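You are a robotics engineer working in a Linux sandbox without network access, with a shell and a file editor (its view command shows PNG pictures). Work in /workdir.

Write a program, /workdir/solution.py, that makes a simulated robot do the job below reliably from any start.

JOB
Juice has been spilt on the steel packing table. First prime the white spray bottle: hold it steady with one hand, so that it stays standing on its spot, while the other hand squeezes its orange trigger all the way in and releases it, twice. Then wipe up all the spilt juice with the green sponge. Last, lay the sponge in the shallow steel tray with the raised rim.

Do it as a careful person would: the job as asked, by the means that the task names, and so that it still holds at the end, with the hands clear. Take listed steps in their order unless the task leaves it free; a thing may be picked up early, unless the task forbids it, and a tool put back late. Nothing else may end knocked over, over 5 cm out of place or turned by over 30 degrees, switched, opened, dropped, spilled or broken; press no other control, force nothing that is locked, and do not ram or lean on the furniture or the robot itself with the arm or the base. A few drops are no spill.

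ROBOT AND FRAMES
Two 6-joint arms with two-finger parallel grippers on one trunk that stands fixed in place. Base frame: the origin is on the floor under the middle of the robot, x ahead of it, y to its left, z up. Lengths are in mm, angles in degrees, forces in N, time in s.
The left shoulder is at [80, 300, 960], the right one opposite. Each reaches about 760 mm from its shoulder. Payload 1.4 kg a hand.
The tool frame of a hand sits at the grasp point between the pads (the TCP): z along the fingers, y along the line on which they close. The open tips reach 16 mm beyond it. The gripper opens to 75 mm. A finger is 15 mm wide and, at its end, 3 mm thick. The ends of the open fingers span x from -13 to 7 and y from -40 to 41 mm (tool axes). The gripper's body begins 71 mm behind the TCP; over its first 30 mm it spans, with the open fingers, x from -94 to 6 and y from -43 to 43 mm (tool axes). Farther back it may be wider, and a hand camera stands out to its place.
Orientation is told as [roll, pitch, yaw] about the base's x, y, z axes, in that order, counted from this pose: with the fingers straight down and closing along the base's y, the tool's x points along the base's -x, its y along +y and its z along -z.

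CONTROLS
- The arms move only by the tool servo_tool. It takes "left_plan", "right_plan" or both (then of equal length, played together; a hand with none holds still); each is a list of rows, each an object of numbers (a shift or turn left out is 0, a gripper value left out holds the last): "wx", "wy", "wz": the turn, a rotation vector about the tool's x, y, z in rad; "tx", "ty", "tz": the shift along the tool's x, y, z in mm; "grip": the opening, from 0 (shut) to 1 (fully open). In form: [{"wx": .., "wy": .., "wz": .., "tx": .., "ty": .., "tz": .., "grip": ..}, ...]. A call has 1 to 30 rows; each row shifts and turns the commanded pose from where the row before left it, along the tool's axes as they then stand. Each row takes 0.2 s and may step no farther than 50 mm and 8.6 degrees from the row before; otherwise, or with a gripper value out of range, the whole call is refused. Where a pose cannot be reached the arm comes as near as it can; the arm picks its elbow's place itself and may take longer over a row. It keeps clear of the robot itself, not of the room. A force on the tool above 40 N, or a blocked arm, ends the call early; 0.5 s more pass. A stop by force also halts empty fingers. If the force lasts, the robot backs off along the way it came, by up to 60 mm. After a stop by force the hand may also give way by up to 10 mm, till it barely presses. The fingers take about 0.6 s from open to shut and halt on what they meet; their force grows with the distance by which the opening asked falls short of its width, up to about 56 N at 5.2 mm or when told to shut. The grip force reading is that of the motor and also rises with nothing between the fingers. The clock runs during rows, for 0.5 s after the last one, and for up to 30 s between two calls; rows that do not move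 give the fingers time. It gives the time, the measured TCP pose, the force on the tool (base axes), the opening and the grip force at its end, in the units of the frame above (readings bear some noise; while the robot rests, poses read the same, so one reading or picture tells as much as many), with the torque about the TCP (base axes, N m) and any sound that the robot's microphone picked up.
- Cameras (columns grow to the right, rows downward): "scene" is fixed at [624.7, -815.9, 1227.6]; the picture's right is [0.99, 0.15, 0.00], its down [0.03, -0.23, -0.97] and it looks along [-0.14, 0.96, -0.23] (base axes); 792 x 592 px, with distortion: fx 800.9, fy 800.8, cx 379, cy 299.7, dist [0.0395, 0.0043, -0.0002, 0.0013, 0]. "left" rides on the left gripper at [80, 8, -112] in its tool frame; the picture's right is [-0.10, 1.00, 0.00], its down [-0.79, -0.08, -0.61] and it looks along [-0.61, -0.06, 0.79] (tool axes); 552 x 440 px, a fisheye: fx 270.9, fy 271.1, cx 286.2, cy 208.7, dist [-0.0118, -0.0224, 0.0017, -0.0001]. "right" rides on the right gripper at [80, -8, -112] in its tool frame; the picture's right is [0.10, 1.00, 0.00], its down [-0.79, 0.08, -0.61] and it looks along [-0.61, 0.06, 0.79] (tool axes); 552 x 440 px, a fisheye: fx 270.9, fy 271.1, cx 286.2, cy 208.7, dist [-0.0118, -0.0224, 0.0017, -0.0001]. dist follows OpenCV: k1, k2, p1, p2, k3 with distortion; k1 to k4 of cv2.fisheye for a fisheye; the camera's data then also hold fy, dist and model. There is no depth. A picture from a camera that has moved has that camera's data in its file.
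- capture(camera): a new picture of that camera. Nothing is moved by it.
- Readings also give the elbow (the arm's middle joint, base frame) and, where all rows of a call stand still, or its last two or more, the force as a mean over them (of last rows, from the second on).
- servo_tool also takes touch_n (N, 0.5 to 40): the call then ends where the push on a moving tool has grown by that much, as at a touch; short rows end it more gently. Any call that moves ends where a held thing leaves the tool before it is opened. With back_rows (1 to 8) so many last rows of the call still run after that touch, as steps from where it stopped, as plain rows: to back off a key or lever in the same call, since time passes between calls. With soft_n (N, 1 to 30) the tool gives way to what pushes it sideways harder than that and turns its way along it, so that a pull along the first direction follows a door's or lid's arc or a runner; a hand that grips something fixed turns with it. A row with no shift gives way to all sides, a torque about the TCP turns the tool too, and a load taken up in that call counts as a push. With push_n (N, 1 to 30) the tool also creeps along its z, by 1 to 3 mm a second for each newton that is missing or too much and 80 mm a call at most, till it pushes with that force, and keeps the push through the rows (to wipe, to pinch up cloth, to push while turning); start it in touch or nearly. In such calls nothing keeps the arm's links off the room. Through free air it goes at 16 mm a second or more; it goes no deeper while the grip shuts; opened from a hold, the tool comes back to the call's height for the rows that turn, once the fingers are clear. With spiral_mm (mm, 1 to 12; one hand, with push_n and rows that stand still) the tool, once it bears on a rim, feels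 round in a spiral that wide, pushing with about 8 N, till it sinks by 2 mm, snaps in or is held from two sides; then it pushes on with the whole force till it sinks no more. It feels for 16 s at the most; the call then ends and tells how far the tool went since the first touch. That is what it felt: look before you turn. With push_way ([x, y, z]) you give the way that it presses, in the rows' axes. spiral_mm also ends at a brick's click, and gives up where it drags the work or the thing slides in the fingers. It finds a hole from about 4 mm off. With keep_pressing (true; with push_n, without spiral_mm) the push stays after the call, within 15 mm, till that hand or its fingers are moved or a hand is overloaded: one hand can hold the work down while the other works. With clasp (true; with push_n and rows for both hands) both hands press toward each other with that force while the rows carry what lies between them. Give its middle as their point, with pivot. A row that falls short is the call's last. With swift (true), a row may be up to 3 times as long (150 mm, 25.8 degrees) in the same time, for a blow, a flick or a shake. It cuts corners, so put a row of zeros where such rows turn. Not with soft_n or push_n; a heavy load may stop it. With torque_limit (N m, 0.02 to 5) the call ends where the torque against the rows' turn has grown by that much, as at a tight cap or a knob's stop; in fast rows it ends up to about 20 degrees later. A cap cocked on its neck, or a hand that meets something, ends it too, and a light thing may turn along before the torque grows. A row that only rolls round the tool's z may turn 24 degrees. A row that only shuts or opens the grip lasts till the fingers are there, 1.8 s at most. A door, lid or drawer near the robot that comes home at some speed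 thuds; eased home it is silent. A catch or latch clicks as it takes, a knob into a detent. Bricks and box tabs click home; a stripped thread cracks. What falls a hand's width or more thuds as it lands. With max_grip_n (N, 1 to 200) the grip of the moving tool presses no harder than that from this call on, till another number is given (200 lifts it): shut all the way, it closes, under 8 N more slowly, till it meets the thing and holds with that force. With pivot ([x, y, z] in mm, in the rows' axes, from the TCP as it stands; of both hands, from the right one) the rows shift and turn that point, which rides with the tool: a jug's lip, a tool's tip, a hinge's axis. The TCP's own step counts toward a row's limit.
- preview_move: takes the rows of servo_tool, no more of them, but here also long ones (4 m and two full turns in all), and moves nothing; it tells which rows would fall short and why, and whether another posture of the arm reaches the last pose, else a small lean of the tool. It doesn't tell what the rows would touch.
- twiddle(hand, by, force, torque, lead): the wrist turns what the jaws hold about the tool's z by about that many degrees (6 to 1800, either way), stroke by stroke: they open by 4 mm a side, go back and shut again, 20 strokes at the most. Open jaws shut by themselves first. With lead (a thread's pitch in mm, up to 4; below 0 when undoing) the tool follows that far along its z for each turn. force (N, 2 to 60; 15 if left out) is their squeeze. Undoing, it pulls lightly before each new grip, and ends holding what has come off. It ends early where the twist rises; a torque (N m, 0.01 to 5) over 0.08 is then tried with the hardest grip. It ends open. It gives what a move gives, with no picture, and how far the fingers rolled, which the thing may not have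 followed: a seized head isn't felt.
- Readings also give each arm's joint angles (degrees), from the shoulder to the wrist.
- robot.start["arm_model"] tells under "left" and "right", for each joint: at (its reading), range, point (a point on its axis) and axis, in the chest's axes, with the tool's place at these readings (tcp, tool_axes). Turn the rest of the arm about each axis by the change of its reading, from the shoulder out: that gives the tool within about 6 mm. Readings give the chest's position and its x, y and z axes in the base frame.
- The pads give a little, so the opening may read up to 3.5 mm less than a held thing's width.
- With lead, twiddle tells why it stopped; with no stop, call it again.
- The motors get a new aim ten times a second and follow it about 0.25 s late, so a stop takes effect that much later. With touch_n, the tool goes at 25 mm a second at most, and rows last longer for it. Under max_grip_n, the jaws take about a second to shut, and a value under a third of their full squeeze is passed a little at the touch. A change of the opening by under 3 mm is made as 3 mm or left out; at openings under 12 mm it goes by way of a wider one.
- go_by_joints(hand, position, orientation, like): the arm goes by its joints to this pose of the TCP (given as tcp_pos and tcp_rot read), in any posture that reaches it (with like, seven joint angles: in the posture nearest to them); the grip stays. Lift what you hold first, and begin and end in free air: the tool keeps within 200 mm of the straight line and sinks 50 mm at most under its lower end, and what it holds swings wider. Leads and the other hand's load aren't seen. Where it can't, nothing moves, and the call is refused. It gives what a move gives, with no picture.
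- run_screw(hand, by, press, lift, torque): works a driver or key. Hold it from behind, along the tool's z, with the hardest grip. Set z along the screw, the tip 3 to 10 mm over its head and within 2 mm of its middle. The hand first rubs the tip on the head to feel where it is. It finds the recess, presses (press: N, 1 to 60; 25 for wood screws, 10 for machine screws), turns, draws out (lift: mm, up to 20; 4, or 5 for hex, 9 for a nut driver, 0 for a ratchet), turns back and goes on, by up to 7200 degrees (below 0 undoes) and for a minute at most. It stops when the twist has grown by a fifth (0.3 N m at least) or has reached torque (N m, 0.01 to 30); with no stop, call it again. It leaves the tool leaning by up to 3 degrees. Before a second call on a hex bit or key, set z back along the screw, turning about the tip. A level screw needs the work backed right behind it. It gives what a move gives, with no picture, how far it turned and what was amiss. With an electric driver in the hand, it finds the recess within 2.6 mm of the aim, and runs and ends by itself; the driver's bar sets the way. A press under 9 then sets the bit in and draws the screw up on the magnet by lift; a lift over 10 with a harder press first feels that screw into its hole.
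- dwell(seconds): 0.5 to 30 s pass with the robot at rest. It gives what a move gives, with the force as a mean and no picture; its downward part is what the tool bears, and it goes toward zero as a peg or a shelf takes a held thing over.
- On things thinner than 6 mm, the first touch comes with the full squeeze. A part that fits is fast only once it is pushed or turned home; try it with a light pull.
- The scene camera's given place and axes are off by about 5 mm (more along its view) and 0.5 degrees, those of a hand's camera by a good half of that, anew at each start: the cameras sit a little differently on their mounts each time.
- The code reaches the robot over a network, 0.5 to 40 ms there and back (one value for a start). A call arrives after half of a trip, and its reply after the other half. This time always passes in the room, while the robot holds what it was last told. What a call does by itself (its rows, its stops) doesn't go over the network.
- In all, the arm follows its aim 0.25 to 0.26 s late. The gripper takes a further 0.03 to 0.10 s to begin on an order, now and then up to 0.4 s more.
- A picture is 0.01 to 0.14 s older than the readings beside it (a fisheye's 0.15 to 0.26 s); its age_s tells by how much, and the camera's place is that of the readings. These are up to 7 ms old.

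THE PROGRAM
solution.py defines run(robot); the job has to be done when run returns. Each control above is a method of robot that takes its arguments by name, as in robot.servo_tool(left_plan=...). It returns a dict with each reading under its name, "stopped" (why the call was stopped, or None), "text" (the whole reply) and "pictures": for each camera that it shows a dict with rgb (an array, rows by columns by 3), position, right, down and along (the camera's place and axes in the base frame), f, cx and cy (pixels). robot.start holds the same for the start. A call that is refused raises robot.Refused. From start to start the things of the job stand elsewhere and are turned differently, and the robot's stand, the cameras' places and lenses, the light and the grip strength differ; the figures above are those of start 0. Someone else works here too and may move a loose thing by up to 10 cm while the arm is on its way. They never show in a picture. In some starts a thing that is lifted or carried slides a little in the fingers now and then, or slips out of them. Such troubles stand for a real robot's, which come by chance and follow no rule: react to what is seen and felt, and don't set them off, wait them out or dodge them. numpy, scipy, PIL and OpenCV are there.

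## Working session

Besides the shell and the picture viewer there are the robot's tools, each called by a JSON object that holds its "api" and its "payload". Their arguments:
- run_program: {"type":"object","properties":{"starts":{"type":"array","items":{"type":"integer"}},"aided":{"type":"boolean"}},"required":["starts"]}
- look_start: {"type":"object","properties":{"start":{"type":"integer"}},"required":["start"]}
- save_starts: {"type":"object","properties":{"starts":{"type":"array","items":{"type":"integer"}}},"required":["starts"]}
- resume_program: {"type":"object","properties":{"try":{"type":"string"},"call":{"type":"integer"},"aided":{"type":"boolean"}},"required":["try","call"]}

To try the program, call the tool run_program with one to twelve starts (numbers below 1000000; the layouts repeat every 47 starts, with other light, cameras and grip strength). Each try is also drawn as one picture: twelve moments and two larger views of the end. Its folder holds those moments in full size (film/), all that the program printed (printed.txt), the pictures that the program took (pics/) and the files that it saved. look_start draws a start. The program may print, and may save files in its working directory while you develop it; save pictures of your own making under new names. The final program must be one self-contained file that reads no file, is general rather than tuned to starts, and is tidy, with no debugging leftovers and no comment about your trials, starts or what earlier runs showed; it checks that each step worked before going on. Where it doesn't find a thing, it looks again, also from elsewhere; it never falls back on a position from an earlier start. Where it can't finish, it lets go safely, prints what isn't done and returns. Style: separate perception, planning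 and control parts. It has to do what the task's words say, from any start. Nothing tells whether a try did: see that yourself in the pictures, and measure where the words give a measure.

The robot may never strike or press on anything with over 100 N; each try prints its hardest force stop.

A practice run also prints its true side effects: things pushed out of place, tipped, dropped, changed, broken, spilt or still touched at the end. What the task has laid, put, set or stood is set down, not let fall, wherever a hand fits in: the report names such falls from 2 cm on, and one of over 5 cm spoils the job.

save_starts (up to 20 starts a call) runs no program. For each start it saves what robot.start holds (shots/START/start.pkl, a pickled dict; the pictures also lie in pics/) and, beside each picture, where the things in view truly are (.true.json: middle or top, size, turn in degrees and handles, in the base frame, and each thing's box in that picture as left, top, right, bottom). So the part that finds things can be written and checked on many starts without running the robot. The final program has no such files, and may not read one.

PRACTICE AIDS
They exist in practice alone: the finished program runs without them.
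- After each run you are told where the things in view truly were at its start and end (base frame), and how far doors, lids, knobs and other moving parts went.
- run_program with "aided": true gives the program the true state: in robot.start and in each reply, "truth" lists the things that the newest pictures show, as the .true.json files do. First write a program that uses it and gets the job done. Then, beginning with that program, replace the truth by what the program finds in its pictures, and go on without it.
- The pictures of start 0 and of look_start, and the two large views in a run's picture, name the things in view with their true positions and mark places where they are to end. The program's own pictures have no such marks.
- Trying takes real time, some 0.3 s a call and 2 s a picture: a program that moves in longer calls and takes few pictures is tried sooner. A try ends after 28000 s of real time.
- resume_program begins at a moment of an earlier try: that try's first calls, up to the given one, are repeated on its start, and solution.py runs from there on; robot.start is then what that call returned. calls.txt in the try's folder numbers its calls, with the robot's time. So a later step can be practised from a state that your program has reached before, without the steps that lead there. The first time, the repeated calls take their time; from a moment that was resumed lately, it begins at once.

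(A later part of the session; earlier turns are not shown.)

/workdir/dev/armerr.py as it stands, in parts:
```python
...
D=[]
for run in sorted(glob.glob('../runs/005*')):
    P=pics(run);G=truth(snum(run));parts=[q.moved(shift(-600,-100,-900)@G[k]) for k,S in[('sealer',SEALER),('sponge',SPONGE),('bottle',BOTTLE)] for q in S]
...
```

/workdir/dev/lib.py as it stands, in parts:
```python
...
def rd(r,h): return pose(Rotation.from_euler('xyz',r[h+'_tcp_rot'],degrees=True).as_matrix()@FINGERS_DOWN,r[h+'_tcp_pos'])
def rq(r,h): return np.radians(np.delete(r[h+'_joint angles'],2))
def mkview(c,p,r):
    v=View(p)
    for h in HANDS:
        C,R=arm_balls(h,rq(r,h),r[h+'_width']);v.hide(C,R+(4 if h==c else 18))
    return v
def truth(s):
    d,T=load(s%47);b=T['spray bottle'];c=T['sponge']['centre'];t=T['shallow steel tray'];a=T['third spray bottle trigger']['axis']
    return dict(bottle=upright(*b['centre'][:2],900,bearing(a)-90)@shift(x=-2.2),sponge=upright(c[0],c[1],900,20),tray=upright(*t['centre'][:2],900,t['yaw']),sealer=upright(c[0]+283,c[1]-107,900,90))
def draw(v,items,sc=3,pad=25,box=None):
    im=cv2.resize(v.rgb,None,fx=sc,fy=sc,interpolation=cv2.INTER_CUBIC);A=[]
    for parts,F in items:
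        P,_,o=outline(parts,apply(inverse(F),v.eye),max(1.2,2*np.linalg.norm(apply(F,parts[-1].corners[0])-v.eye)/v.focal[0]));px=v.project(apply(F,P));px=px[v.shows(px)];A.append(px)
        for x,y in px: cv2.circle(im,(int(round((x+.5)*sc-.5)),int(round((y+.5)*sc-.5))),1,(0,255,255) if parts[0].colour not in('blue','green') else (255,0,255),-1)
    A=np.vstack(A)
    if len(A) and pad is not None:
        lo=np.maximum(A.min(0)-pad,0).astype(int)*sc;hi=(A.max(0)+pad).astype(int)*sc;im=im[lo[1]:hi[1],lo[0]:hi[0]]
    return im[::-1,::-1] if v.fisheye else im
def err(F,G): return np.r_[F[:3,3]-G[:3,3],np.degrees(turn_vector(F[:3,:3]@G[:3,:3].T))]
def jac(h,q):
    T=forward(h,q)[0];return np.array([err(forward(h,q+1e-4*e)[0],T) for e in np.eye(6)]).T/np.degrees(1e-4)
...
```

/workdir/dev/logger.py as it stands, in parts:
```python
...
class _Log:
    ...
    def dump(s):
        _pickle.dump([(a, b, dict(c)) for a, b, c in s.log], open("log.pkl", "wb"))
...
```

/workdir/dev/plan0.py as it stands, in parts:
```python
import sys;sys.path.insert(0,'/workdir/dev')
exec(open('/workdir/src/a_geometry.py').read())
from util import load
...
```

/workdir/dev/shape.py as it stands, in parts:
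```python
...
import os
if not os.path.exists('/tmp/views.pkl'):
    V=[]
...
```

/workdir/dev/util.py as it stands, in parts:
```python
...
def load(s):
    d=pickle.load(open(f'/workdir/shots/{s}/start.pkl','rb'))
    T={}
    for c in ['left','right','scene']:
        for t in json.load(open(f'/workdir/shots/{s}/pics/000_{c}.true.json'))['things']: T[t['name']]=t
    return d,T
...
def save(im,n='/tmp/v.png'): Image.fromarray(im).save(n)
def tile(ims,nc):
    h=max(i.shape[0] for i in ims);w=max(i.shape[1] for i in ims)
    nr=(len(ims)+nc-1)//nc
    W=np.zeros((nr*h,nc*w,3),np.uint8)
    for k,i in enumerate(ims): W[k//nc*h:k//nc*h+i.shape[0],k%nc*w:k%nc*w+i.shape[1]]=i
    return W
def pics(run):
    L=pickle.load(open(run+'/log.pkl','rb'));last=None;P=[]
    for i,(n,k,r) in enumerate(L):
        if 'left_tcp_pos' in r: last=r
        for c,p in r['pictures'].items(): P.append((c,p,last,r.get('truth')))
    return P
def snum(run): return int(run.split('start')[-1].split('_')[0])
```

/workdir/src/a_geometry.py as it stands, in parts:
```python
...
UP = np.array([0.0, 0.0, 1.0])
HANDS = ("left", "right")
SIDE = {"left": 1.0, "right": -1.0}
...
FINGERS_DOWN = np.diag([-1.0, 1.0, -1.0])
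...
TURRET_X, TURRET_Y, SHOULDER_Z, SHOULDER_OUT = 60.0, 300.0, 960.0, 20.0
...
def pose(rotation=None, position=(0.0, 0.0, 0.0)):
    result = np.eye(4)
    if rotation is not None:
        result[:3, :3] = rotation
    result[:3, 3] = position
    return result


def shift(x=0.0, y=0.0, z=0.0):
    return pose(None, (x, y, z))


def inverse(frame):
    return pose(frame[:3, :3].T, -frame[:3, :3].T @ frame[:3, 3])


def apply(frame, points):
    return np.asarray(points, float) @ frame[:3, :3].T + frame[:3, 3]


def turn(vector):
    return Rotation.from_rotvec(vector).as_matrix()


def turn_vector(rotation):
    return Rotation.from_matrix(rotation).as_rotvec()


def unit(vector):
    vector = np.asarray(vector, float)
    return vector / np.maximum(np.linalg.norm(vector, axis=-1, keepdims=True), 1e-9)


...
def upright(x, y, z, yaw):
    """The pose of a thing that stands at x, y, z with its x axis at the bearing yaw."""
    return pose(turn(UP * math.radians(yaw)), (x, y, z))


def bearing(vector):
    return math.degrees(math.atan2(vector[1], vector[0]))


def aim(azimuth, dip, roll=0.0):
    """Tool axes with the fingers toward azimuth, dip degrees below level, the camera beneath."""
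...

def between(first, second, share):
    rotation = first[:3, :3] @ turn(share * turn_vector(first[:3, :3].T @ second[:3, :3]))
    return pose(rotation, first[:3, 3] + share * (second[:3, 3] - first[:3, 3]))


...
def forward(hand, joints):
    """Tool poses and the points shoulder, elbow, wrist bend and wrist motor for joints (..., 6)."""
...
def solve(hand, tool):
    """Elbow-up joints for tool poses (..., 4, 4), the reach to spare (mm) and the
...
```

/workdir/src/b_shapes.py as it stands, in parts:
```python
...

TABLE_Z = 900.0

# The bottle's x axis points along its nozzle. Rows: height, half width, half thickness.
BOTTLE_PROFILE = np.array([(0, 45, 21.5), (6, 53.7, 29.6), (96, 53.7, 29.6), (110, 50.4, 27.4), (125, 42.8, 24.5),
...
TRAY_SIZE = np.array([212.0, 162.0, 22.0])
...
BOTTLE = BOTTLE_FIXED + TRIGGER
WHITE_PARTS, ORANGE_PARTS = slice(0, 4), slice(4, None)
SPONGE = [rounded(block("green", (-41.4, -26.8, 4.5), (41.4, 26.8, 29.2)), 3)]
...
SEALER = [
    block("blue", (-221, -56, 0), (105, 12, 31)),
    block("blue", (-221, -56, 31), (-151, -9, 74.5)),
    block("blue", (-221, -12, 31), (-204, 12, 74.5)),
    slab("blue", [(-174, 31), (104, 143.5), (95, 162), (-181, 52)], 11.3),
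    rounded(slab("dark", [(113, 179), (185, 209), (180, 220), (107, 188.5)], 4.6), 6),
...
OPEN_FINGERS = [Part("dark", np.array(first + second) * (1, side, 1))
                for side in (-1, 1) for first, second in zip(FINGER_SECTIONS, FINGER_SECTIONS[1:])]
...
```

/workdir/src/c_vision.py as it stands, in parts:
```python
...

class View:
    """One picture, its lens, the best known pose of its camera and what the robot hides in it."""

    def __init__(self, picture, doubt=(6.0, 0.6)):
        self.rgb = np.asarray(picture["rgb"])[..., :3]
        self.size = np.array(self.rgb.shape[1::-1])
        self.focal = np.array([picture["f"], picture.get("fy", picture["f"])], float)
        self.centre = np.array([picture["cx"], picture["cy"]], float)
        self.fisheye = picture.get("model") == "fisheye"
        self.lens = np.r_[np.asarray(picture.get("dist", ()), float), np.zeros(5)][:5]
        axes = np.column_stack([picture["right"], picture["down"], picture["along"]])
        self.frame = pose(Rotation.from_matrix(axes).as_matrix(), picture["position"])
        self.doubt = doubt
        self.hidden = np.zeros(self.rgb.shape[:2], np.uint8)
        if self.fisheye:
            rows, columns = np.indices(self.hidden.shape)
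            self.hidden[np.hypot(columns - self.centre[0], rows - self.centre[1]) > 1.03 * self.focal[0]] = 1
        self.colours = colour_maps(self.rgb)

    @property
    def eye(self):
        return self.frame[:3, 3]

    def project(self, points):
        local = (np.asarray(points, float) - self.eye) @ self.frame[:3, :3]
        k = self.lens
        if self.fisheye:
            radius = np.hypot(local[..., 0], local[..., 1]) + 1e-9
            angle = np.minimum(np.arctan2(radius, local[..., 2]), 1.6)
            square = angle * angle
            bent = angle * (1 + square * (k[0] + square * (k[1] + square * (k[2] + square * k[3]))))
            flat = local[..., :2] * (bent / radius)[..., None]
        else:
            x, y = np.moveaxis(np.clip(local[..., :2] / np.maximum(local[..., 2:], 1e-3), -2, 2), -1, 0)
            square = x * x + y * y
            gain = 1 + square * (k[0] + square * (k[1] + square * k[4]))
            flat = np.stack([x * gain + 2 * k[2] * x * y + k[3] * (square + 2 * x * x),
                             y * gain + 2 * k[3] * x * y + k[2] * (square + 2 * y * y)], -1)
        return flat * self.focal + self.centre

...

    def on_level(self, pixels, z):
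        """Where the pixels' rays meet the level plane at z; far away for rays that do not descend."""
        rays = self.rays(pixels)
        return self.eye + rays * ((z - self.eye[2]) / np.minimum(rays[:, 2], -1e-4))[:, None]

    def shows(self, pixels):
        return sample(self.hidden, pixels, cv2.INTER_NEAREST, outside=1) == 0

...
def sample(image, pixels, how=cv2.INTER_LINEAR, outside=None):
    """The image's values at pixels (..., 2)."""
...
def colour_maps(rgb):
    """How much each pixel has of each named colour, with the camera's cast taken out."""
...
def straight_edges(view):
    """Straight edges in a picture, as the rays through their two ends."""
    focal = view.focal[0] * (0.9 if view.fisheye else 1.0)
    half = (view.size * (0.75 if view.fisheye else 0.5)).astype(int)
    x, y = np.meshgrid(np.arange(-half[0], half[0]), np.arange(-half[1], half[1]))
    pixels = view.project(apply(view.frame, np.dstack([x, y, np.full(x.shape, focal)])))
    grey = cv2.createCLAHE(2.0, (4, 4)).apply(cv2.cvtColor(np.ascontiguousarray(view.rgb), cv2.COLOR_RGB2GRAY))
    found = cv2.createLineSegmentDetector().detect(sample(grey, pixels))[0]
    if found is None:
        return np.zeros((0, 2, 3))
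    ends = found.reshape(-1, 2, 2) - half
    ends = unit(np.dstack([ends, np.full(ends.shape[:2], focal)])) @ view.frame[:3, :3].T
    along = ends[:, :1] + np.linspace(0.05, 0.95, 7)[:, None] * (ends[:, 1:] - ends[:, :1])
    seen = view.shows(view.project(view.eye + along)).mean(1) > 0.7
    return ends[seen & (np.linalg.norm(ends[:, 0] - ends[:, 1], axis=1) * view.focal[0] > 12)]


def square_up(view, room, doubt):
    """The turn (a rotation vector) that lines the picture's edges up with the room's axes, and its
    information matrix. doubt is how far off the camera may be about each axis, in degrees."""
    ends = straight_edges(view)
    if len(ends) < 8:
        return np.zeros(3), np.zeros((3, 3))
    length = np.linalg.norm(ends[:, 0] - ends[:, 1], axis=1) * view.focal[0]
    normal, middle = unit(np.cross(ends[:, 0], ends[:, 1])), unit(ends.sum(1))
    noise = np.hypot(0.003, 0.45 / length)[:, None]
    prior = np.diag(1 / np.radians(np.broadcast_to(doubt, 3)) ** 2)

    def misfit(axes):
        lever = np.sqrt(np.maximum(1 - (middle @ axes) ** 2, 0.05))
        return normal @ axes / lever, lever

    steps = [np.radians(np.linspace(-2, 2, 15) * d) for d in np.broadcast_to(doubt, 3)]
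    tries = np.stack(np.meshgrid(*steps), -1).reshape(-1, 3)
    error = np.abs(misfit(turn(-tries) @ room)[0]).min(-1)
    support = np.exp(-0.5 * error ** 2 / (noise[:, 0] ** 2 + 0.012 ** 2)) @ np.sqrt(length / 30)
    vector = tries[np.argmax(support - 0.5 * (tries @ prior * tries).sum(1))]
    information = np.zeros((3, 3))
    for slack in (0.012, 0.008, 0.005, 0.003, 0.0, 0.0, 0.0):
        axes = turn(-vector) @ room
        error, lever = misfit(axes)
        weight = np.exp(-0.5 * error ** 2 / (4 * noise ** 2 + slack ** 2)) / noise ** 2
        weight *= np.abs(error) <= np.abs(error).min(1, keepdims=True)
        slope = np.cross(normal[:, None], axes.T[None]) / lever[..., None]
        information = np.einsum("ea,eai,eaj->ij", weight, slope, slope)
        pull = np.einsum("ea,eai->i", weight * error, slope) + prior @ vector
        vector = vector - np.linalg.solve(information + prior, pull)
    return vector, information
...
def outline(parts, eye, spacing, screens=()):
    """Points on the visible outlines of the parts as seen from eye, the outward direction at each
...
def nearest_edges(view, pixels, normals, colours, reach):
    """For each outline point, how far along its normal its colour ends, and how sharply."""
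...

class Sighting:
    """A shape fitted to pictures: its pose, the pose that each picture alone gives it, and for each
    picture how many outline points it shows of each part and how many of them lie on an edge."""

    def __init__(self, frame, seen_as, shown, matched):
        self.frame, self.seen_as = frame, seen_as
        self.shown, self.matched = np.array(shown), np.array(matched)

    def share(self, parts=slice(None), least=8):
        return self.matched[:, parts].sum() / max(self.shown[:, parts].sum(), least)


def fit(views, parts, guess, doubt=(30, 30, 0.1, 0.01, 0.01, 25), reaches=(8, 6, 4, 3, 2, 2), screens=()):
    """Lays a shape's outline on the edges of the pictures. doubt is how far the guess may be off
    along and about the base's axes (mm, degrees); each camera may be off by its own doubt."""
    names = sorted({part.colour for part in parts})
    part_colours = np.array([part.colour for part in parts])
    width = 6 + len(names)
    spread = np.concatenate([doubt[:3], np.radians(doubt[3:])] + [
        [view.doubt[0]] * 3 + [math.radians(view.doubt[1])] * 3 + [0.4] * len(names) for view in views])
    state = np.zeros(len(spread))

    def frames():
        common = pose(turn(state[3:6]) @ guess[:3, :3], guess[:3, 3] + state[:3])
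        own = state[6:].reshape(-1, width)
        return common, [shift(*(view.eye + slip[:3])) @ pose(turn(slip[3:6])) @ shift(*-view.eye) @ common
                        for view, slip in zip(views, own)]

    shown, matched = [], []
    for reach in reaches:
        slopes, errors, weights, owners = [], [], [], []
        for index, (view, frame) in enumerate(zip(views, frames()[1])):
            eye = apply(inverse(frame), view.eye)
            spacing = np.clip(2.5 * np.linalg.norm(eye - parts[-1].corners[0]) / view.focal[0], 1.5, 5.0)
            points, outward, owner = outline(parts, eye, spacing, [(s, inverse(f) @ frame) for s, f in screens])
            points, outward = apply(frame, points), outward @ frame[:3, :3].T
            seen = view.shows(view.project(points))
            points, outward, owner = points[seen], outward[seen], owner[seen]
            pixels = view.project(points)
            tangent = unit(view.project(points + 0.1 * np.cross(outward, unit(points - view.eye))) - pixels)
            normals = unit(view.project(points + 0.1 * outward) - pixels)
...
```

View /tmp/v.png

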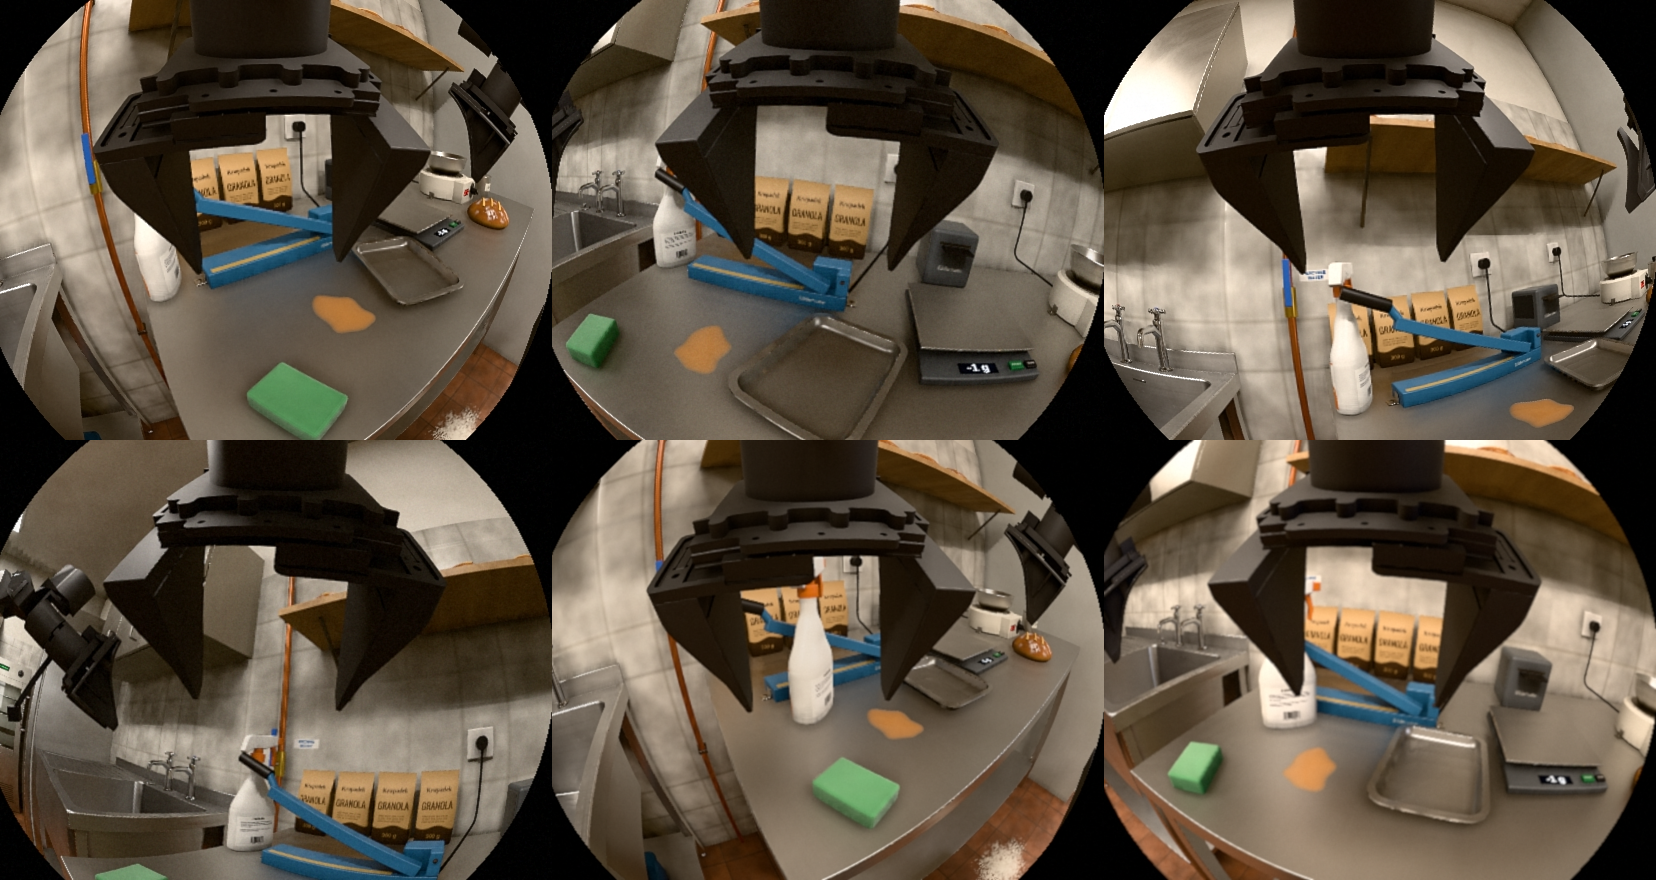

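```bash
cd /workdir/dev; cat > prior.py <<'E'
from lib import *
from scipy.optimize import minimize
D=[d for d in pickle.load(open('/tmp/armerr.pkl','rb')) if d[5]>.6]
G={}
for s,c,q,T0,T,sh in D: G.setdefault((s,c),[]).append((jac(c,q),err(T,T0),q,T0))
for k,L in G.items():
    J=np.vstack([l[0] for l in L]);e=np.concatenate([l[1]+[0,0,3,0,0,0] for l in L]);W=np.tile([.25]*3+[9]*3,len(L))
    dq=np.linalg.solve(J.T*W@J+np.eye(6)/25,J.T@(W*e));print(k,dq,(e-J@dq).reshape(-1,6).round(1).tolist())
def nll(p,ref):
    t=0
    for (s,c),L in G.items():
        Jr=jac(c,solve(c,pose(aim(-SIDE[c]*p[13]*10,p[12]*10),(p[9]*100,SIDE[c]*p[10]*100,p[11]*100)))[0])[:3] if ref is None else jac(c,solve(c,pose(aim(0,90),np.array(ref)*[1,SIDE[c],1]))[0])[:3]
        S=np.linalg.inv(np.diag(np.exp(-2*p[:6]))+Jr.T@Jr*np.exp(-2*p[6]))
        J=np.vstack([l[0] for l in L]);e=np.concatenate([l[1]-l[0]@np.r_[0,p[14:17],0,0] for l in L])
        C=J@S@J.T+np.diag(np.tile([np.exp(2*p[7])]*3+[np.exp(2*p[8])]*3,len(L)))
        t+=.5*e@np.linalg.solve(C,e)+.5*np.linalg.slogdet(C)[1]
    return t+.1*((p[:6]-1)**2).sum()
for ref in [(307,300,885),(450,200,950),(500,100,950),None]:
    r=minimize(nll,np.r_[[1]*6,1.5,.7,-1,4,3,9,9,0,0,0,0],args=(ref,));print(ref,round(r.fun,1),np.exp(r.x[:9]).round(2).tolist(),r.x[9:].round(2).tolist())
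E
python3 prior.py
```

```text
(1, 'left') [ 0.5 -1.3  1.6 -1.4  0.6 -0.4] [[3.0, -0.9, 1.8, 0.1, 0.3, 0.6], [-3.9, -1.8, 2.6, 0.4, -0.2, -0.2], [-3.1, 0.3, -3.2, 0.1, -0.3, 0.0]]
(1, 'right') [ 0.5 -1.7  1.5 -2.6 -0.9 -0.9] [[-1.0, 4.8, 0.2, 0.3, -0.0, -0.6], [-2.9, 2.8, 4.3, -0.1, -0.2, -0.4], [-2.9, -3.4, -3.4, -0.8, -0.3, -0.1]]
(12, 'left') [ 0.1  1.7 -1.2  2.4  1.2  0.5] [[2.7, 2.5, 2.3, 0.2, 0.1, 0.2], [-1.2, 0.9, -2.7, 0.1, -0.2, -0.3], [1.2, -2.0, 0.2, -0.1, 0.0, -0.2]]
(12, 'right') [ 3.8 -2.2  1.3 -2.5  6.6  4. ] [[-2.1, 2.6, -2.6, 0.5, 0.3, -0.4], [-1.1, 2.0, 1.8, -0.8, -0.7, -0.4]]
(26, 'left') [-0.3  3.9 -1.9  3.5  0.9 -3.4] [[1.6, 2.6, 5.7, 0.4, -0.1, 0.1], [2.5, -1.7, -3.8, -0.3, 0.0, -0.5]]
(26, 'right') [ 0.6 -0.5  0.2 -1.1  1.1  1.7] [[0.3, 5.3, -0.6, 0.2, -0.3, -0.5], [-3.3, -0.1, 2.6, -0.2, -0.2, -0.5], [-0.8, -2.0, -1.5, -0.7, 0.1, 0.3]]
(29, 'left') [-0.4  1.9 -1.5  2.2  0.3  1.3] [[0.9, 1.3, 2.4, 0.1, -0.2, 0.3], [-0.5, -2.3, -2.1, 0.0, -0.1, -0.2], [1.1, 0.0, -0.2, 0.1, 0.2, -0.1]]
(29, 'right') [ 0.9 -1.2  0.4 -1.1  1.3  0.2] [[0.2, 3.0, -0.9, 0.3, 0.1, -0.4], [-2.2, 0.5, 2.5, -0.2, -0.1, -0.4], [-1.1, -0.2, -1.3, -0.5, -0.2, -0.0]]
(3, 'left') [-1.8  1.5 -1.2  2.1 -3.7  2.1] [[2.6, 3.4, 2.0, 0.3, -0.1, 0.1], [-0.9, 1.2, -2.3, -0.0, -0.2, -0.3], [1.4, -1.7, -0.1, -0.2, 0.2, -0.4]]
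(3, 'right') [ 1.  -0.6  0.2 -1.   2.1  2.2] [[-0.1, 2.6, 0.9, 0.2, -0.2, -0.3], [-1.4, 1.9, 1.3, -0.1, -0.1, -0.2], [-0.9, -1.6, -1.1, -0.5, 0.0, -0.0]]
(4, 'left') [-1.5  4.1 -1.8  3.9 -1.9 -3.3] [[1.7, 2.5, 7.3, 0.5, -0.1, 0.2], [3.0, -1.5, -5.0, -0.4, 0.1, -0.5]]
(4, 'right') [-0.1  1.1 -0.6  0.4 -0.6 -4.3] [[-0.8, 3.3, 1.1, 0.2, -0.2, -0.4], [-0.4, 1.8, -1.1, -0.2, -0.1, -0.3], [0.5, -1.1, 0.7, -0.5, -0.1, 0.1]]
(307, 300, 885) 215.8 [1.09, 8.41, 1.85, 9.8, 8.08, 2.3, 3.14, 3.32, 0.32] [4.0, 3.0, 9.0, 9.0, 0.0, 0.46, 0.47, -0.17]
(450, 200, 950) 222.8 [1.62, 9.88, 1.22, 9.6, 2.6, 2.31, 6.0, 3.27, 0.32] [4.0, 3.0, 9.0, 9.0, 0.0, 0.44, 0.51, -0.18]
(500, 100, 950) 227.2 [1.62, 9.29, 0.98, 7.6, 2.48, 2.31, 7.53, 3.37, 0.32] [4.0, 3.0, 9.0, 9.0, 0.0, 0.44, 0.52, -0.18]
None 203.7 [1.17, 7.46, 1.33, 8.09, 8.07, 2.28, 1.83, 3.16, 0.33] [3.22, 2.21, 9.66, 14.0, 0.81, 0.55, 0.49, -0.09]
```

```bash
cd /workdir; cp -r src /tmp/src_v1; mkdir -p old; cp -r src old/src_v1
python3 - <<'E'
import re
s=open('/workdir/src/a_geometry.py').read()
s=s.replace('''def between(first, second, share):''','''def difference(first, second):
    """The shift and the turn (base axes, about its origin) that take the second pose to the first."""
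    return np.r_[first[:3, 3] - second[:3, 3], turn_vector(first[:3, :3] @ second[:3, :3].T)]


def nudged(frame, change):
    return pose(turn(change[3:]) @ frame[:3, :3], frame[:3, 3] + change[:3])


def between(first, second, share):''')
s=s.replace('''    rotation = first[:3, :3] @ turn(share * turn_vector(first[:3, :3].T @ second[:3, :3]))
    return pose(rotation, first[:3, 3] + share * (second[:3, 3] - first[:3, 3]))
''','''    return nudged(first, share * difference(second, first))
''')
open('/workdir/src/a_geometry.py','w').write(s)

s=open('/workdir/src/c_vision.py').read()
a=s.index('class View:');b=s.index('    def on_level(')
s=s[:a]+'''class View:
    """One picture of a hand's fisheye camera, the camera's pose and what the robot hides in it."""

    def __init__(self, picture):
        self.rgb = np.ascontiguousarray(np.asarray(picture["rgb"])[..., :3])
        self.size = np.array(self.rgb.shape[1::-1])
        self.focal = np.array([picture["f"], picture["fy"]], float)
        self.centre = np.array([picture["cx"], picture["cy"]], float)
        self.lens = np.asarray(picture["dist"], float)[:4]
        axes = np.column_stack([picture["right"], picture["down"], picture["along"]])
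        self.frame = pose(Rotation.from_matrix(axes).as_matrix(), picture["position"])
        rows, columns = np.indices(self.rgb.shape[:2])
        self.hidden = (np.hypot(columns - self.centre[0], rows - self.centre[1]) > 1.03 * self.focal[0]).astype(np.uint8)
        self.colours = colour_maps(self.rgb)

    @property
    def eye(self):
        return self.frame[:3, 3]

    def project(self, points):
        local = (np.asarray(points, float) - self.eye) @ self.frame[:3, :3]
        radius = np.hypot(local[..., 0], local[..., 1]) + 1e-9
        angle = np.minimum(np.arctan2(radius, local[..., 2]), 1.6)
        bent = angle * np.polyval(np.r_[self.lens[::-1], 1.0], angle * angle)
        return local[..., :2] * (bent / radius)[..., None] * self.focal + self.centre

    def rays(self, pixels):
        flat = ((np.asarray(pixels, float) - self.centre) / self.focal).reshape(-1, 1, 2)
        flat = cv2.fisheye.undistortPoints(flat, np.eye(3), self.lens)
        return unit(np.column_stack([flat[:, 0], np.ones(len(flat))])) @ self.frame[:3, :3].T

'''+s[b:]
s=s.replace('''    focal = view.focal[0] * (0.9 if view.fisheye else 1.0)
    half = (view.size * (0.75 if view.fisheye else 0.5)).astype(int)
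''','''    focal, half = 0.9 * view.focal[0], (0.75 * view.size).astype(int)
''').replace('np.ascontiguousarray(view.rgb), cv2','view.rgb, cv2')
s=s.replace('''def square_up(view, room, doubt):
    """The turn (a rotation vector) that lines the picture's edges up with the room's axes, and its
    information matrix. doubt is how far off the camera may be about each axis, in degrees."""''','''def square_up(view, doubt):
    """The turn (a rotation vector) that lines the picture's edges up with the room's axes, and its
    information matrix. doubt is how far off the camera may be about each axis, in degrees."""''').replace('turn(-tries) @ room','turn(-tries)').replace('turn(-vector) @ room','turn(-vector)')
a=s.index('class Sighting:')
s=s[:a]+'''class Sighting:
    """A shape fitted to a picture: its pose, that pose's covariance, and for each of its parts how
    many outline points the picture shows and how many of them lie on an edge."""

    def __init__(self, frame, covariance, shown, matched):
        self.frame, self.covariance, self.shown, self.matched = frame, covariance, shown, matched

    def share(self, parts=slice(None), least=20):
        return self.matched[parts].sum() / max(self.shown[parts].sum(), least)


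def doubt_about(view, frame, thing=(20, 20, 0, 0, 0, 15), camera=(5, 0.3)):
    """The covariance of a thing's pose as seen from a camera, if the thing may be off so far along and
    about the base's axes, and the camera so far in place and turn (mm, degrees)."""
    lever = np.eye(6)
    lever[:3, 3:] = np.cross(np.eye(3), frame[:3, 3] - view.eye).T
    camera = np.repeat([camera[0], math.radians(camera[1])], 3)
    return lever * camera ** 2 @ lever.T + np.diag(np.r_[thing[:3], np.radians(thing[3:])] ** 2)


def fit(view, parts, guess, doubt, reaches=(8, 6, 4, 3, 2, 2), screens=()):
    """Lays a shape's outline on the edges of a picture, from a guess with the covariance doubt.
    Screens are pairs of a part and its pose that may hide the shape."""
    colours = np.array([part.colour for part in parts])
    names = np.unique(colours)
    prior = np.eye(6 + len(names)) / 0.4 ** 2
    prior[:6, :6] = np.linalg.inv(doubt)
    state = np.zeros(len(prior))
    for reach in reaches:
        frame = nudged(guess, state[:6])
        eye = apply(inverse(frame), view.eye)
        spacing = np.clip(2.5 * np.linalg.norm(eye - parts[-1].corners[0]) / view.focal[0], 1.5, 5.0)
        points, outward, owner = outline(parts, eye, spacing, [(s, inverse(f) @ frame) for s, f in screens])
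        points, outward = apply(frame, points), outward @ frame[:3, :3].T
        seen = view.shows(view.project(points))
        points, outward, owner = points[seen], outward[seen], owner[seen]
        pixels = view.project(points)
        tangent = unit(view.project(points + 0.1 * np.cross(outward, unit(points - view.eye))) - pixels)
        normals = unit(view.project(points + 0.1 * outward) - pixels)
        normals = unit(normals - tangent * (normals * tangent).sum(1, keepdims=True))
        offset, sharpness = nearest_edges(view, pixels, normals, colours[owner], reach)
        rate = np.column_stack([((view.project(points + 0.1 * axis) - pixels) * normals).sum(1) * 10
                                for axis in np.eye(3)])
        swell = (colours[owner][:, None] == names).astype(float)
        slope = np.hstack([rate, np.cross(points - frame[:3, 3], rate), swell])
        error, weight = offset - swell @ state[6:], np.clip((sharpness - 0.02) / 0.06, 0, 1)
        step = np.zeros(len(state))
        for scale in (reach, 0.5 * reach, 0.3 * reach, 0.3 * reach):
            trust = 0.5 * weight / (1 + ((error - slope @ step) / max(scale, 0.8)) ** 2) ** 2
            information = slope.T * trust @ slope + prior
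            step = np.linalg.solve(information, slope.T @ (trust * error) - prior @ state)
        state += step
    matched = np.bincount(owner, weight * (np.abs(error - slope @ step) < 1.0), len(parts))
    return Sighting(nudged(guess, state[:6]), np.linalg.inv(information)[:6, :6],
                    np.bincount(owner, minlength=len(parts)), matched)


def camera_mount(picture, tool):
    """The camera's pose on its hand, from the look of the open fingers, and how well they fit."""
    view = View(picture)
    view.frame = inverse(tool) @ view.frame
    view.hidden[round(view.centre[1] + 0.17 * view.focal[1]):] = 1
    doubt = doubt_about(view, pose(), np.zeros(6), (2.5, 0.3))
    fingers = fit(view, OPEN_FINGERS, pose(), doubt, (16, 12, 8, 6, 4, 3, 2))
    return inverse(fingers.frame) @ view.frame, fingers.share()
'''
open('/workdir/src/c_vision.py','w').write(s)
E
cat > src/d_find.py <<'E'


# ----- finding the things anywhere on the table -----

def table_grid(step, height=0.0):
    """Points (rows along y, columns along x) that cover the part of the table within reach."""
    x, y = np.meshgrid(np.arange(*WORK_X, step), np.arange(*WORK_Y, step))
    return np.dstack([x, y, np.full(x.shape, TABLE_Z + height)])


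def colour_at(view, colour, points):
    """How much of a colour the picture has at points in space; nan where it does not show them."""
    pixels = view.project(points)
    return np.where(view.shows(pixels), sample(view.colours[colour], pixels), np.nan)


def peaks(score, apart, least, count):
    """Row and column of the highest local maxima of a map."""
    found = np.argwhere((score == ndimage.maximum_filter(score, 2 * apart + 1)) & (score > least))
    return [tuple(cell) for cell in found[np.argsort(-score[tuple(found.T)])[:count]]]


def rough_poses(view, parts, spot, yaws, shifts):
    """For each yaw, the shift from spot at which the outline best divides the colours: (merit, pose)."""
    colours = np.array([part.colour for part in parts])
    margin = 2.5 * np.linalg.norm(spot - view.eye) / view.focal[0]
    result = []
    for yaw in yaws:
        frame = upright(*spot, yaw)
        points, outward, owner = outline(parts, apply(inverse(frame), view.eye), 6.0)
        merit = 0
        for colour in np.unique(colours[owner]):
            own = colours[owner] == colour
            inner, outer = (colour_at(view, colour, apply(frame, points[own] + side * outward[own]) + shifts[:, None])
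                            for side in (-margin, margin))
            merit += np.nan_to_num(np.clip((inner - outer) / 0.2, -0.3, 1), nan=0.3).sum(1) / math.sqrt(own.sum())
        result.append((merit.max(), shift(*shifts[merit.argmax()]) @ frame))
    return result


def best_fit(view, parts, rough, count, rate, screens=()):
    """The best rated of the fits that start from the best rough poses."""
    starts = [frame for _, frame in sorted(rough, key=lambda entry: -entry[0])[:count]]
    return max((fit(view, parts, frame, doubt_about(view, frame), screens=screens) for frame in starts),
               key=rate, default=None)


def lattice(*axes):
    return np.stack(np.meshgrid(*axes), -1).reshape(-1, len(axes)).astype(float)


def bottle_rating(sighting):
    return math.sqrt(sighting.share(WHITE_PARTS, 100) * sighting.share(ORANGE_PARTS, 30))


def search_bottle(view, screens):
    """Looks for an orange collar on a white neck, then for the whole outline round it."""
    grid = table_grid(5.0)
    across = unit(np.cross(grid - view.eye, UP))

    def orange(side, height):
        return np.nan_to_num(np.clip(colour_at(view, "orange", grid + side * across + height * UP), 0, 0.7))

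    collar = np.maximum(orange(-8, 211) + orange(8, 211), orange(-8, 221) + orange(8, 221)) / 2
    beside = np.minimum(orange(-26, 216), orange(26, 216))
    below = np.mean([orange(0, height) for height in (190, 160, 125, 15)], 0)
    rough = []
    for cell in peaks(ndimage.gaussian_filter(collar - 0.5 * beside - below, 1.0), 8, 0.1, 10):
        sight = unit(grid[cell] + 216 * UP - view.eye)
        shifts = lattice(np.arange(-60, 61, 12), (-4, 0, 4), (-6, 0, 6)) @ np.array([sight, across[cell], UP])
        rough += rough_poses(view, BOTTLE, grid[cell], range(0, 360, 20), shifts)
    return best_fit(view, BOTTLE, rough, 8, bottle_rating, screens)


def search_by_colour(view, parts, height, yaws, span, screens=()):
    """Looks for a shape round the largest patches of its colour at that height above the table."""
    grid = table_grid(5.0, height)
    patch = ndimage.gaussian_filter((colour_at(view, parts[0].colour, grid) > 0.2).astype(float), 6.0)
    steps = np.arange(-span, span + 1, 6)
    rough = [entry for cell in peaks(patch, 16, 0.2, 2)
             for entry in rough_poses(view, parts, grid[cell] - height * UP, yaws, lattice(steps, steps, (0,)))]
    return best_fit(view, parts, rough, 3, Sighting.share, screens)


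def search_tray(view):
    """The pose at which all four sides of the tray's rim lie on edges, and how well they do."""
    step = 2.0
    grid = table_grid(step, TRAY_SIZE[2])
    slopes = np.nan_to_num(np.dstack(np.gradient(colour_at(view, "light", grid))[::-1])).astype(np.float32)
    size = np.linalg.norm(slopes, axis=2, keepdims=True)
    slopes /= size + 0.012
    side = round(math.hypot(*grid.shape[:2]))
    best = (0.0, None)
    for yaw in range(0, 180, 3):
        axes = turn(UP * math.radians(yaw))[:2, :2]
        to_grid = np.column_stack([axes, np.array(grid.shape[1::-1]) / 2 - axes @ (side / 2, side / 2)])
        turned = np.abs(cv2.warpAffine(slopes @ axes.astype(np.float32), to_grid, (side, side),
                                       flags=cv2.INTER_NEAREST | cv2.WARP_INVERSE_MAP))
        merit = 1.0
        for axis in (0, 1):
            window = [4, 4]
            window[1 - axis] = round((TRAY_SIZE[1 - axis] - 50) / step)
            rim = cv2.blur(np.maximum(turned[..., axis] - 2.5 * turned[..., 1 - axis], 0), window)
            reach = round((TRAY_SIZE[axis] / 2 - 4) / step)
            merit = merit * np.roll(rim, reach, 1 - axis) * np.roll(rim, -reach, 1 - axis)
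        row, column = np.unravel_index(merit.argmax(), merit.shape)
        if merit.max() ** 0.25 > best[0]:
            best = (merit.max() ** 0.25, upright(*(grid[0, 0, :2] + step * to_grid @ (column, row, 1)), TABLE_Z, yaw))
    return best


# ----- keeping track of the arms and the things -----

class Estimate:
    """A Kalman filter over what the motors' readings miss (joint offsets, and a slip of the hand that
    changes with posture) and over the places of the things (x, y, yaw)."""

    OFFSETS = {"left": slice(0, 6), "right": slice(6, 12)}
    SLIP = {"left": slice(12, 18), "right": slice(18, 24)}
    PLACE = {"bottle": slice(24, 27), "sponge": slice(27, 30), "sealer": slice(30, 33), "tray": slice(33, 36)}
    SLIP_SPREAD = np.repeat([3.5, math.radians(0.4)], 3)

    def __init__(self):
        self.state, self.covariance = np.zeros(36), np.eye(36)
        self.known, self.last_look = set(), {}
        for hand in HANDS:
            rest = solve(hand, pose(FINGERS_DOWN, (310, SIDE[hand] * TURRET_Y, 900)))[0]
            drift = self.slope(lambda offsets: forward(hand, rest + offsets)[0][:3, 3], np.zeros(6))
            information = np.diag(np.radians([1.5, 8, 2, 8, 6, 3]) ** -2.0) + drift.T @ drift / 4.0 ** 2
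            self.state[self.OFFSETS[hand]] = np.radians([0, 0.5, 0.5, 0, 0, 0])
            self.covariance[self.OFFSETS[hand], self.OFFSETS[hand]] = np.linalg.inv(information)
            self.covariance[self.SLIP[hand], self.SLIP[hand]] = np.diag(self.SLIP_SPREAD ** 2)

    @staticmethod
    def slope(function, state):
        value = function(state)
        return np.column_stack([(function(state + step) - value) / 1e-5 for step in 1e-5 * np.eye(len(state))])

    def offsets(self, hand):
        return self.state[self.OFFSETS[hand]]

    def tool(self, hand, joints, state=None):
        """The true pose of a hand whose motors read joints."""
        state = self.state if state is None else state
        return nudged(forward(hand, joints + state[self.OFFSETS[hand]])[0], state[self.SLIP[hand]])

    def reading(self, hand, tool):
        """The pose that the motors read when the hand truly is at tool."""
        joints = solve(hand, nudged(tool, -self.state[self.SLIP[hand]]))[0]
        return forward(hand, joints - self.offsets(hand))[0]

    def place(self, name, state=None):
        x, y, yaw = (self.state if state is None else state)[self.PLACE[name]]
        return upright(x, y, TABLE_Z, yaw)

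    def put(self, name, frame, spread=(50.0, 50.0, 30.0)):
        """Forgets where a thing was, and takes it to be near frame."""
        own = self.PLACE[name]
        self.state[own] = *frame[:2, 3], bearing(frame[:3, 0])
        self.covariance[own, :] = self.covariance[:, own] = 0
        self.covariance[own, own] = np.diag(np.square(spread))
        self.known.add(name)

    def update(self, misfit, noise, gate=math.inf):
        """Takes in that misfit(state) is zero, unless that is more than gate deviations from what is known."""
        value, slope = misfit(self.state), self.slope(misfit, self.state)
        weight = np.linalg.inv(slope @ self.covariance @ slope.T + noise)
        if value @ weight @ value > gate ** 2:
            return False
        gain = self.covariance @ slope.T @ weight
        self.state -= gain @ value
        self.covariance -= gain @ slope @ self.covariance
        self.covariance = (self.covariance + self.covariance.T) / 2
        return True

    def orient(self, hand, joints, mount, view):
        """Takes in a new picture's straight edges, and gives the picture its camera's pose."""
        slip = self.SLIP[hand]
        kept = math.exp(-np.linalg.norm(joints - self.last_look.get(hand, joints)) ** 1.5)
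        self.state[slip] *= kept
        self.covariance[slip, :] *= kept
        self.covariance[:, slip] *= kept
        self.covariance[slip, slip] += np.diag((1.005 - kept ** 2) * self.SLIP_SPREAD ** 2)
        self.last_look[hand] = joints
        view.camera = lambda state=None: self.tool(hand, joints, state) @ mount
        view.frame = view.camera()
        slope = self.slope(lambda state: difference(view.camera(state), view.frame)[3:], self.state)
        doubt = np.degrees(np.sqrt(np.diag(slope @ self.covariance @ slope.T)))
        vector, information = square_up(view, np.clip(1.5 * doubt, 0.7, 4.0))
        noise = np.linalg.inv(information + np.eye(3)) + math.radians(0.15) ** 2 * np.eye(3)
        self.update(lambda state: difference(view.camera(state), view.frame)[3:] - vector, noise, 6.0)
        view.frame = view.camera()

    def observe(self, name, view, sighting):
        """Takes in a sighting of a thing; tells whether the thing stood where it was thought to."""
        seen = inverse(view.frame) @ sighting.frame
        sight = np.r_[0.01 * (sighting.frame[:3, 3] - view.eye), 0, 0, 0]
        noise = 4 * sighting.covariance + np.outer(sight, sight) + np.diag([0.3, 0.3, 0.3, 0.003, 0.003, 0.01]) ** 2

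        def misfit(state):
            return difference(self.place(name, state), view.camera(state) @ seen)

        stayed = name in self.known and self.update(misfit, noise, 5.0)
        if not stayed:
            self.put(name, sighting.frame)
            self.update(misfit, noise)
        view.frame = view.camera()
        return stayed
E
python3 - <<'E'
s=open('/workdir/src/b_shapes.py').read()
s=s.replace('TABLE_Z = 900.0\n','TABLE_Z = 900.0\nWORK_X, WORK_Y = (260.0, 960.0), (-520.0, 420.0)\n')
open('/workdir/src/b_shapes.py','w').write(s)
s=open('/workdir/dev/lib.py').read()
s=s.replace('return im[::-1,::-1] if v.fisheye else im','return im[::-1,::-1]')
open('/workdir/dev/lib.py','w').write(s)
E
cat > dev/t3.py <<'E'
from lib import *
import time
for run in sorted(glob.glob('../runs/005*')):
    P=[p for p in pics(run)[3:] if p[0]!='scene'];G=truth(snum(run));E=Estimate();M={}
    for i,(c,p,r,_) in enumerate(P):
        t=time.time()
        if c not in M: M[c]=camera_mount(p,rd(r,c))[0]
        v=mkview(c,p,r);E.orient(c,rq(r,c),M[c],v);o=''
        def rep(n,f,sh):
            global o
            if f is None: o+=f' | {n} none';return
            e=err(f.frame,G[n]);o+=f' | {n} {sh(f):.2f} {f.shown.sum()} {e[[0,1,2,5]]}'
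            if sh(f)>.55:
                if n=='sponge' and abs(e[5])>90: f.frame=f.frame@upright(0,0,0,180)
                o+='' if E.observe(n,v,f) else '*'
        if i<4:
            rep('sponge',search_by_colour(v,SPONGE,20,range(0,180,15),12),Sighting.share)
            rep('sealer',search_by_colour(v,SEALER,40,range(0,360,90),150),Sighting.share)
        if i>=2: rep('bottle',search_bottle(v,[(q,E.place('sealer')) for q in SEALER]),bottle_rating)
        if i<2: m,F=search_tray(v);o+=f' | tray {m:.2f} {err(F,G["tray"])[[0,1,5]]}'
        print(snum(run),c[0],o,'%.1fs'%(time.time()-t))
    print('   ==>',{n:str(err(E.place(n),G[n])[[0,1,5]]) for n in E.known})
E
cd dev; python3 t3.py
```

```text
1 l  | sponge 1.00 89 [-0.4  1.  -2.3  0.6]* | sealer 0.77 197 [ 3.3 -3.8 -2.3  0.4]* | tray 0.26 [-23.  20. -86.] 1.9s
1 r  | sponge 1.00 64 [ 0.1 -8.6 -1.3  0.3] | sealer 0.83 191 [-3.5 -4.6  5.4  0.7] | tray 0.40 [-28.    8.5   1. ] 1.6s
1 l  | sponge 0.29 43 [ 121.  -646.1   10.6   86.5] | sealer 0.78 283 [ 4.8  2.8  0.8 -1.2] | bottle 0.48 132 [73.7 -8.2  4.4  4.1] 2.0s
1 r  | sponge 1.00 42 [ 0.1 -8.8 -3.9  1.4] | sealer 0.83 293 [ 0.7 -2.2  0.7  0.3] | bottle 0.56 131 [29.7 15.6  0.8 -1.8]* 1.9s
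1 l  | bottle 0.60 118 [-2.8 -1.1  0.1 -0.4] 2.1s
1 r  | bottle 0.15 332 [-223.6 -131.3  -29.2  -48.8] 2.3s
   ==> {'sponge': '[ 1.9 -4.5  0.5]', 'bottle': '[ 9.2  1.3 -0.4]', 'sealer': '[ 3.2 -2.2  0.1]'}
12 l  | sponge 0.95 96 [-0.2 -5.1 -2.7 -0.1]* | sealer 0.74 225 [-6.7 -4.3  2.7 -0.3]* | tray 0.37 [ -20.1   37.5 -180. ] 1.7s
12 r  | sponge 1.00 73 [ 4.9 -7.6  0.6  0.5] | sealer 0.91 201 [-2.7 -8.3  5.7 -0.5] | tray 0.33 [   4.2    0.3 -180. ] 1.8s
12 l  | sponge none | sealer 0.77 321 [ 1.6 -1.7  6.2 -0.6] | bottle 0.51 131 [ 1.9 -7.3  0.5  0.9] 1.9s
12 r  | sponge 0.91 32 [   2.   -19.4   -2.4 -179.8] | sealer 0.76 248 [ 2.3 -6.8  1.2  0.4] | bottle 0.57 170 [ 95.2  60.5   0.3 -11.3]* 2.0s
12 l  | bottle 0.60 140 [-2.1 -3.7 -4.1 -0.2]* 1.8s
12 r  | bottle 0.33 189 [-132.3 -140.2   51.7  -37.2] 1.7s
   ==> {'sponge': '[ 4.5 -8.9  0.1]', 'bottle': '[ 0.2 -4.4 -0.6]', 'sealer': '[ 3.8 -8.4 -0.1]'}
26 l  | sponge 1.00 83 [ -2.1 -10.1  -2.   -0. ]* | sealer 0.79 183 [  4.5 -17.   -1.7   0.4]* | tray 0.19 [-48.3 383.5  22. ] 1.2s
26 r  | sponge 1.00 60 [ 0.2 -6.1 -1.8  0.3] | sealer 0.80 172 [-4.6 -8.2  2.7  0.5] | tray 0.39 [-26.7   7.9  -2. ] 1.1s
26 l  | sponge 0.99 79 [ 2.7 -6.2  7.3 -0.2] | sealer 0.62 283 [ 3.4 -5.   4.4 -1.6] | bottle 0.91 203 [-1.4 -6.5  2.7 -0.2]* 2.0s
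26 r  | sponge 1.00 51 [-0.6 -6.6 -3.3  1.7] | sealer 0.74 296 [ 1.9 -1.7 -0.5  0.3] | bottle 0.79 185 [ 1.5 -3.2 -0.6  1.3] 2.3s
26 l  | bottle 0.82 259 [-9.4 -0.9 -6.9 -2.2] 1.7s
26 r  | bottle 0.79 175 [-3.4 -6.2  5.3  0.1] 1.7s
   ==> {'sponge': '[-4.4 -5.7  0.2]', 'bottle': '[-4.1 -5.1 -0.1]', 'sealer': '[-1.  -3.9 -0.1]'}
29 l  | sponge 0.99 92 [-0.  -3.4 -2.6  0.3]* | sealer 0.55 231 [ 0.6  0.5 -0.4 -0.4] | tray 0.25 [-34.1  20.8 -79. ] 1.6s
29 r  | sponge 1.00 74 [-0.  -6.7 -1.   0.2] | sealer 0.61 188 [-4.4 -4.3  2.4  0.5]* | tray 0.49 [-31.1  -3.2  -1. ] 1.6s
29 l  | sponge 0.34 45 [ 32.1 -41.9   0.   84.8] | sealer 0.61 280 [ 1.1  3.6  5.2 -0.6] | bottle 0.80 142 [ 2.1 -3.7 -0.   0.8]* 1.9s
29 r  | sponge 0.84 30 [ 15.9 -20.   -1.8  88.6]* | sealer 0.53 285 [ 2.8 -5.8 -3.5  2.6] | bottle 0.87 234 [ 7.1 -0.4 -5.1 -4.2] 2.2s
29 l  | bottle 0.80 161 [-8.  -0.9 -1.6  0.3] 1.7s
29 r  | bottle 0.78 234 [ 1.8 -4.5  1.8 -1.7] 1.7s
   ==> {'sponge': '[ 16.3 -18.3  88.6]', 'bottle': '[ 0.7 -3.3 -0.3]', 'sealer': '[ 2.6 -1.4 -0.2]'}
3 l  | sponge 1.00 99 [ 0.9 -3.4 -3.5  0.6]* | sealer 0.70 202 [-1.7 -9.1 -1.1 -0.2]* | tray 0.25 [-21.8  15.5  97. ] 2.1s
3 r  | sponge 1.00 68 [-1.  -6.4 -0.9  0.8] | sealer 0.89 175 [ 0.7 -2.6  2.  -0.2] | tray 0.36 [-5. -3.  1.] 1.5s
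3 l  | sponge 0.27 40 [ 127.  -675.     4.5   -7.1] | sealer 0.55 296 [ 4.2 -3.9  2.9 -0.6] | bottle 0.86 224 [ 0.  -3.1  0.1  0.6]* 3.2s
3 r  | sponge 1.00 49 [ 0.9 -6.5 -3.2  1.6] | sealer 0.76 292 [-2.3 -3.1  1.3  0.5] | bottle 0.34 146 [ 95.5  58.7  -7.8 -39.4] 2.5s
3 l  | bottle 0.86 222 [-6.  -0.8 -1.9 -0.2] 2.3s
3 r  | bottle 0.71 132 [5.5 0.2 5.  0.5] 2.1s
   ==> {'sponge': '[-0.6 -6.5  0.7]', 'bottle': '[-1.2 -3.5  0.3]', 'sealer': '[-1.4 -3.9  0. ]'}
4 l  | sponge 1.00 103 [-2.1 -9.9 -3.7 -0.1]* | sealer 0.69 193 [ -0.1 -12.9  -1.3   0.7]* | tray 0.21 [-122. -184. -136.] 1.4s
4 r  | sponge 1.00 62 [-1.  -0.6 -0.4  1. ] | sealer 0.82 147 [-2.2 -3.6  0.4 -0.5] | tray 0.44 [ -4.1 -10.    2. ] 1.5s
4 l  | sponge 0.36 39 [ 64.8  -8.4   0.4 143.9] | sealer 0.57 293 [ 20.8 -24.1   5.3  -0. ] | bottle 0.77 299 [ 6.  -1.7  2.7 -4.6]* 2.6s
4 r  | sponge 0.99 69 [-1.  -4.2 -0.5  1.2] | sealer 0.80 287 [-3.  -6.6  1.   0.1] | bottle 0.79 220 [11.1 13.1  1.6  5.2] 2.3s
4 l  | bottle 0.87 251 [-15.8   3.3   9.7   0.4] 1.7s
4 r  | bottle 0.76 272 [-2.3 -5.1  3.6  0.2] 1.6s
   ==> {'sponge': '[ -5.8 -11.2   0.2]', 'bottle': '[-0.2 -1.1 -1.2]', 'sealer': '[-6.6 -8.   0.1]'}
```

```bash
cd /workdir/dev; cat > t4.py <<'E'
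from lib import *
ims=[];V=[]
for run in sorted(glob.glob('../runs/005*')):
    P=[p for p in pics(run)[3:] if p[0]!='scene'];G=truth(snum(run));E=Estimate();M={}
    for n in ('sponge','sealer'): E.put(n,G[n],(1,1,1))
    for i,(c,p,r,_) in enumerate(P):
        if c not in M: M[c]=camera_mount(p,rd(r,c))[0]
        v=mkview(c,p,r);E.orient(c,rq(r,c),M[c],v)
        for n,S in (('sponge',SPONGE),('sealer',SEALER)):
            f=fit(v,S,G[n],doubt_about(v,G[n],(1,1,0,0,0,1),(8,.3)),(14,10,8,6,4,3,2))
            if f.share(least=50)>.6:E.observe(n,v,f)
        v.camera=None;V.append((snum(run),i,v,G))
        if i==1:
            x,y=np.meshgrid(np.arange(-150,150,.7),np.arange(125,-125,-.7));im=sample(v.rgb,v.project(apply(G['tray'],np.dstack([x,y,x*0+22]))),cv2.INTER_CUBIC)
            e=apply(inverse(G['tray']),v.eye);cv2.putText(im,str(e.round()),(5,15),0,.5,(255,255,0));ims.append(grid(im,(-150,150),(-125,125),1/.7,50))
save(tile(ims,3));pickle.dump(V,open('/tmp/views.pkl','wb'))
E
python3 t4.py
```

```text
(no output)
```

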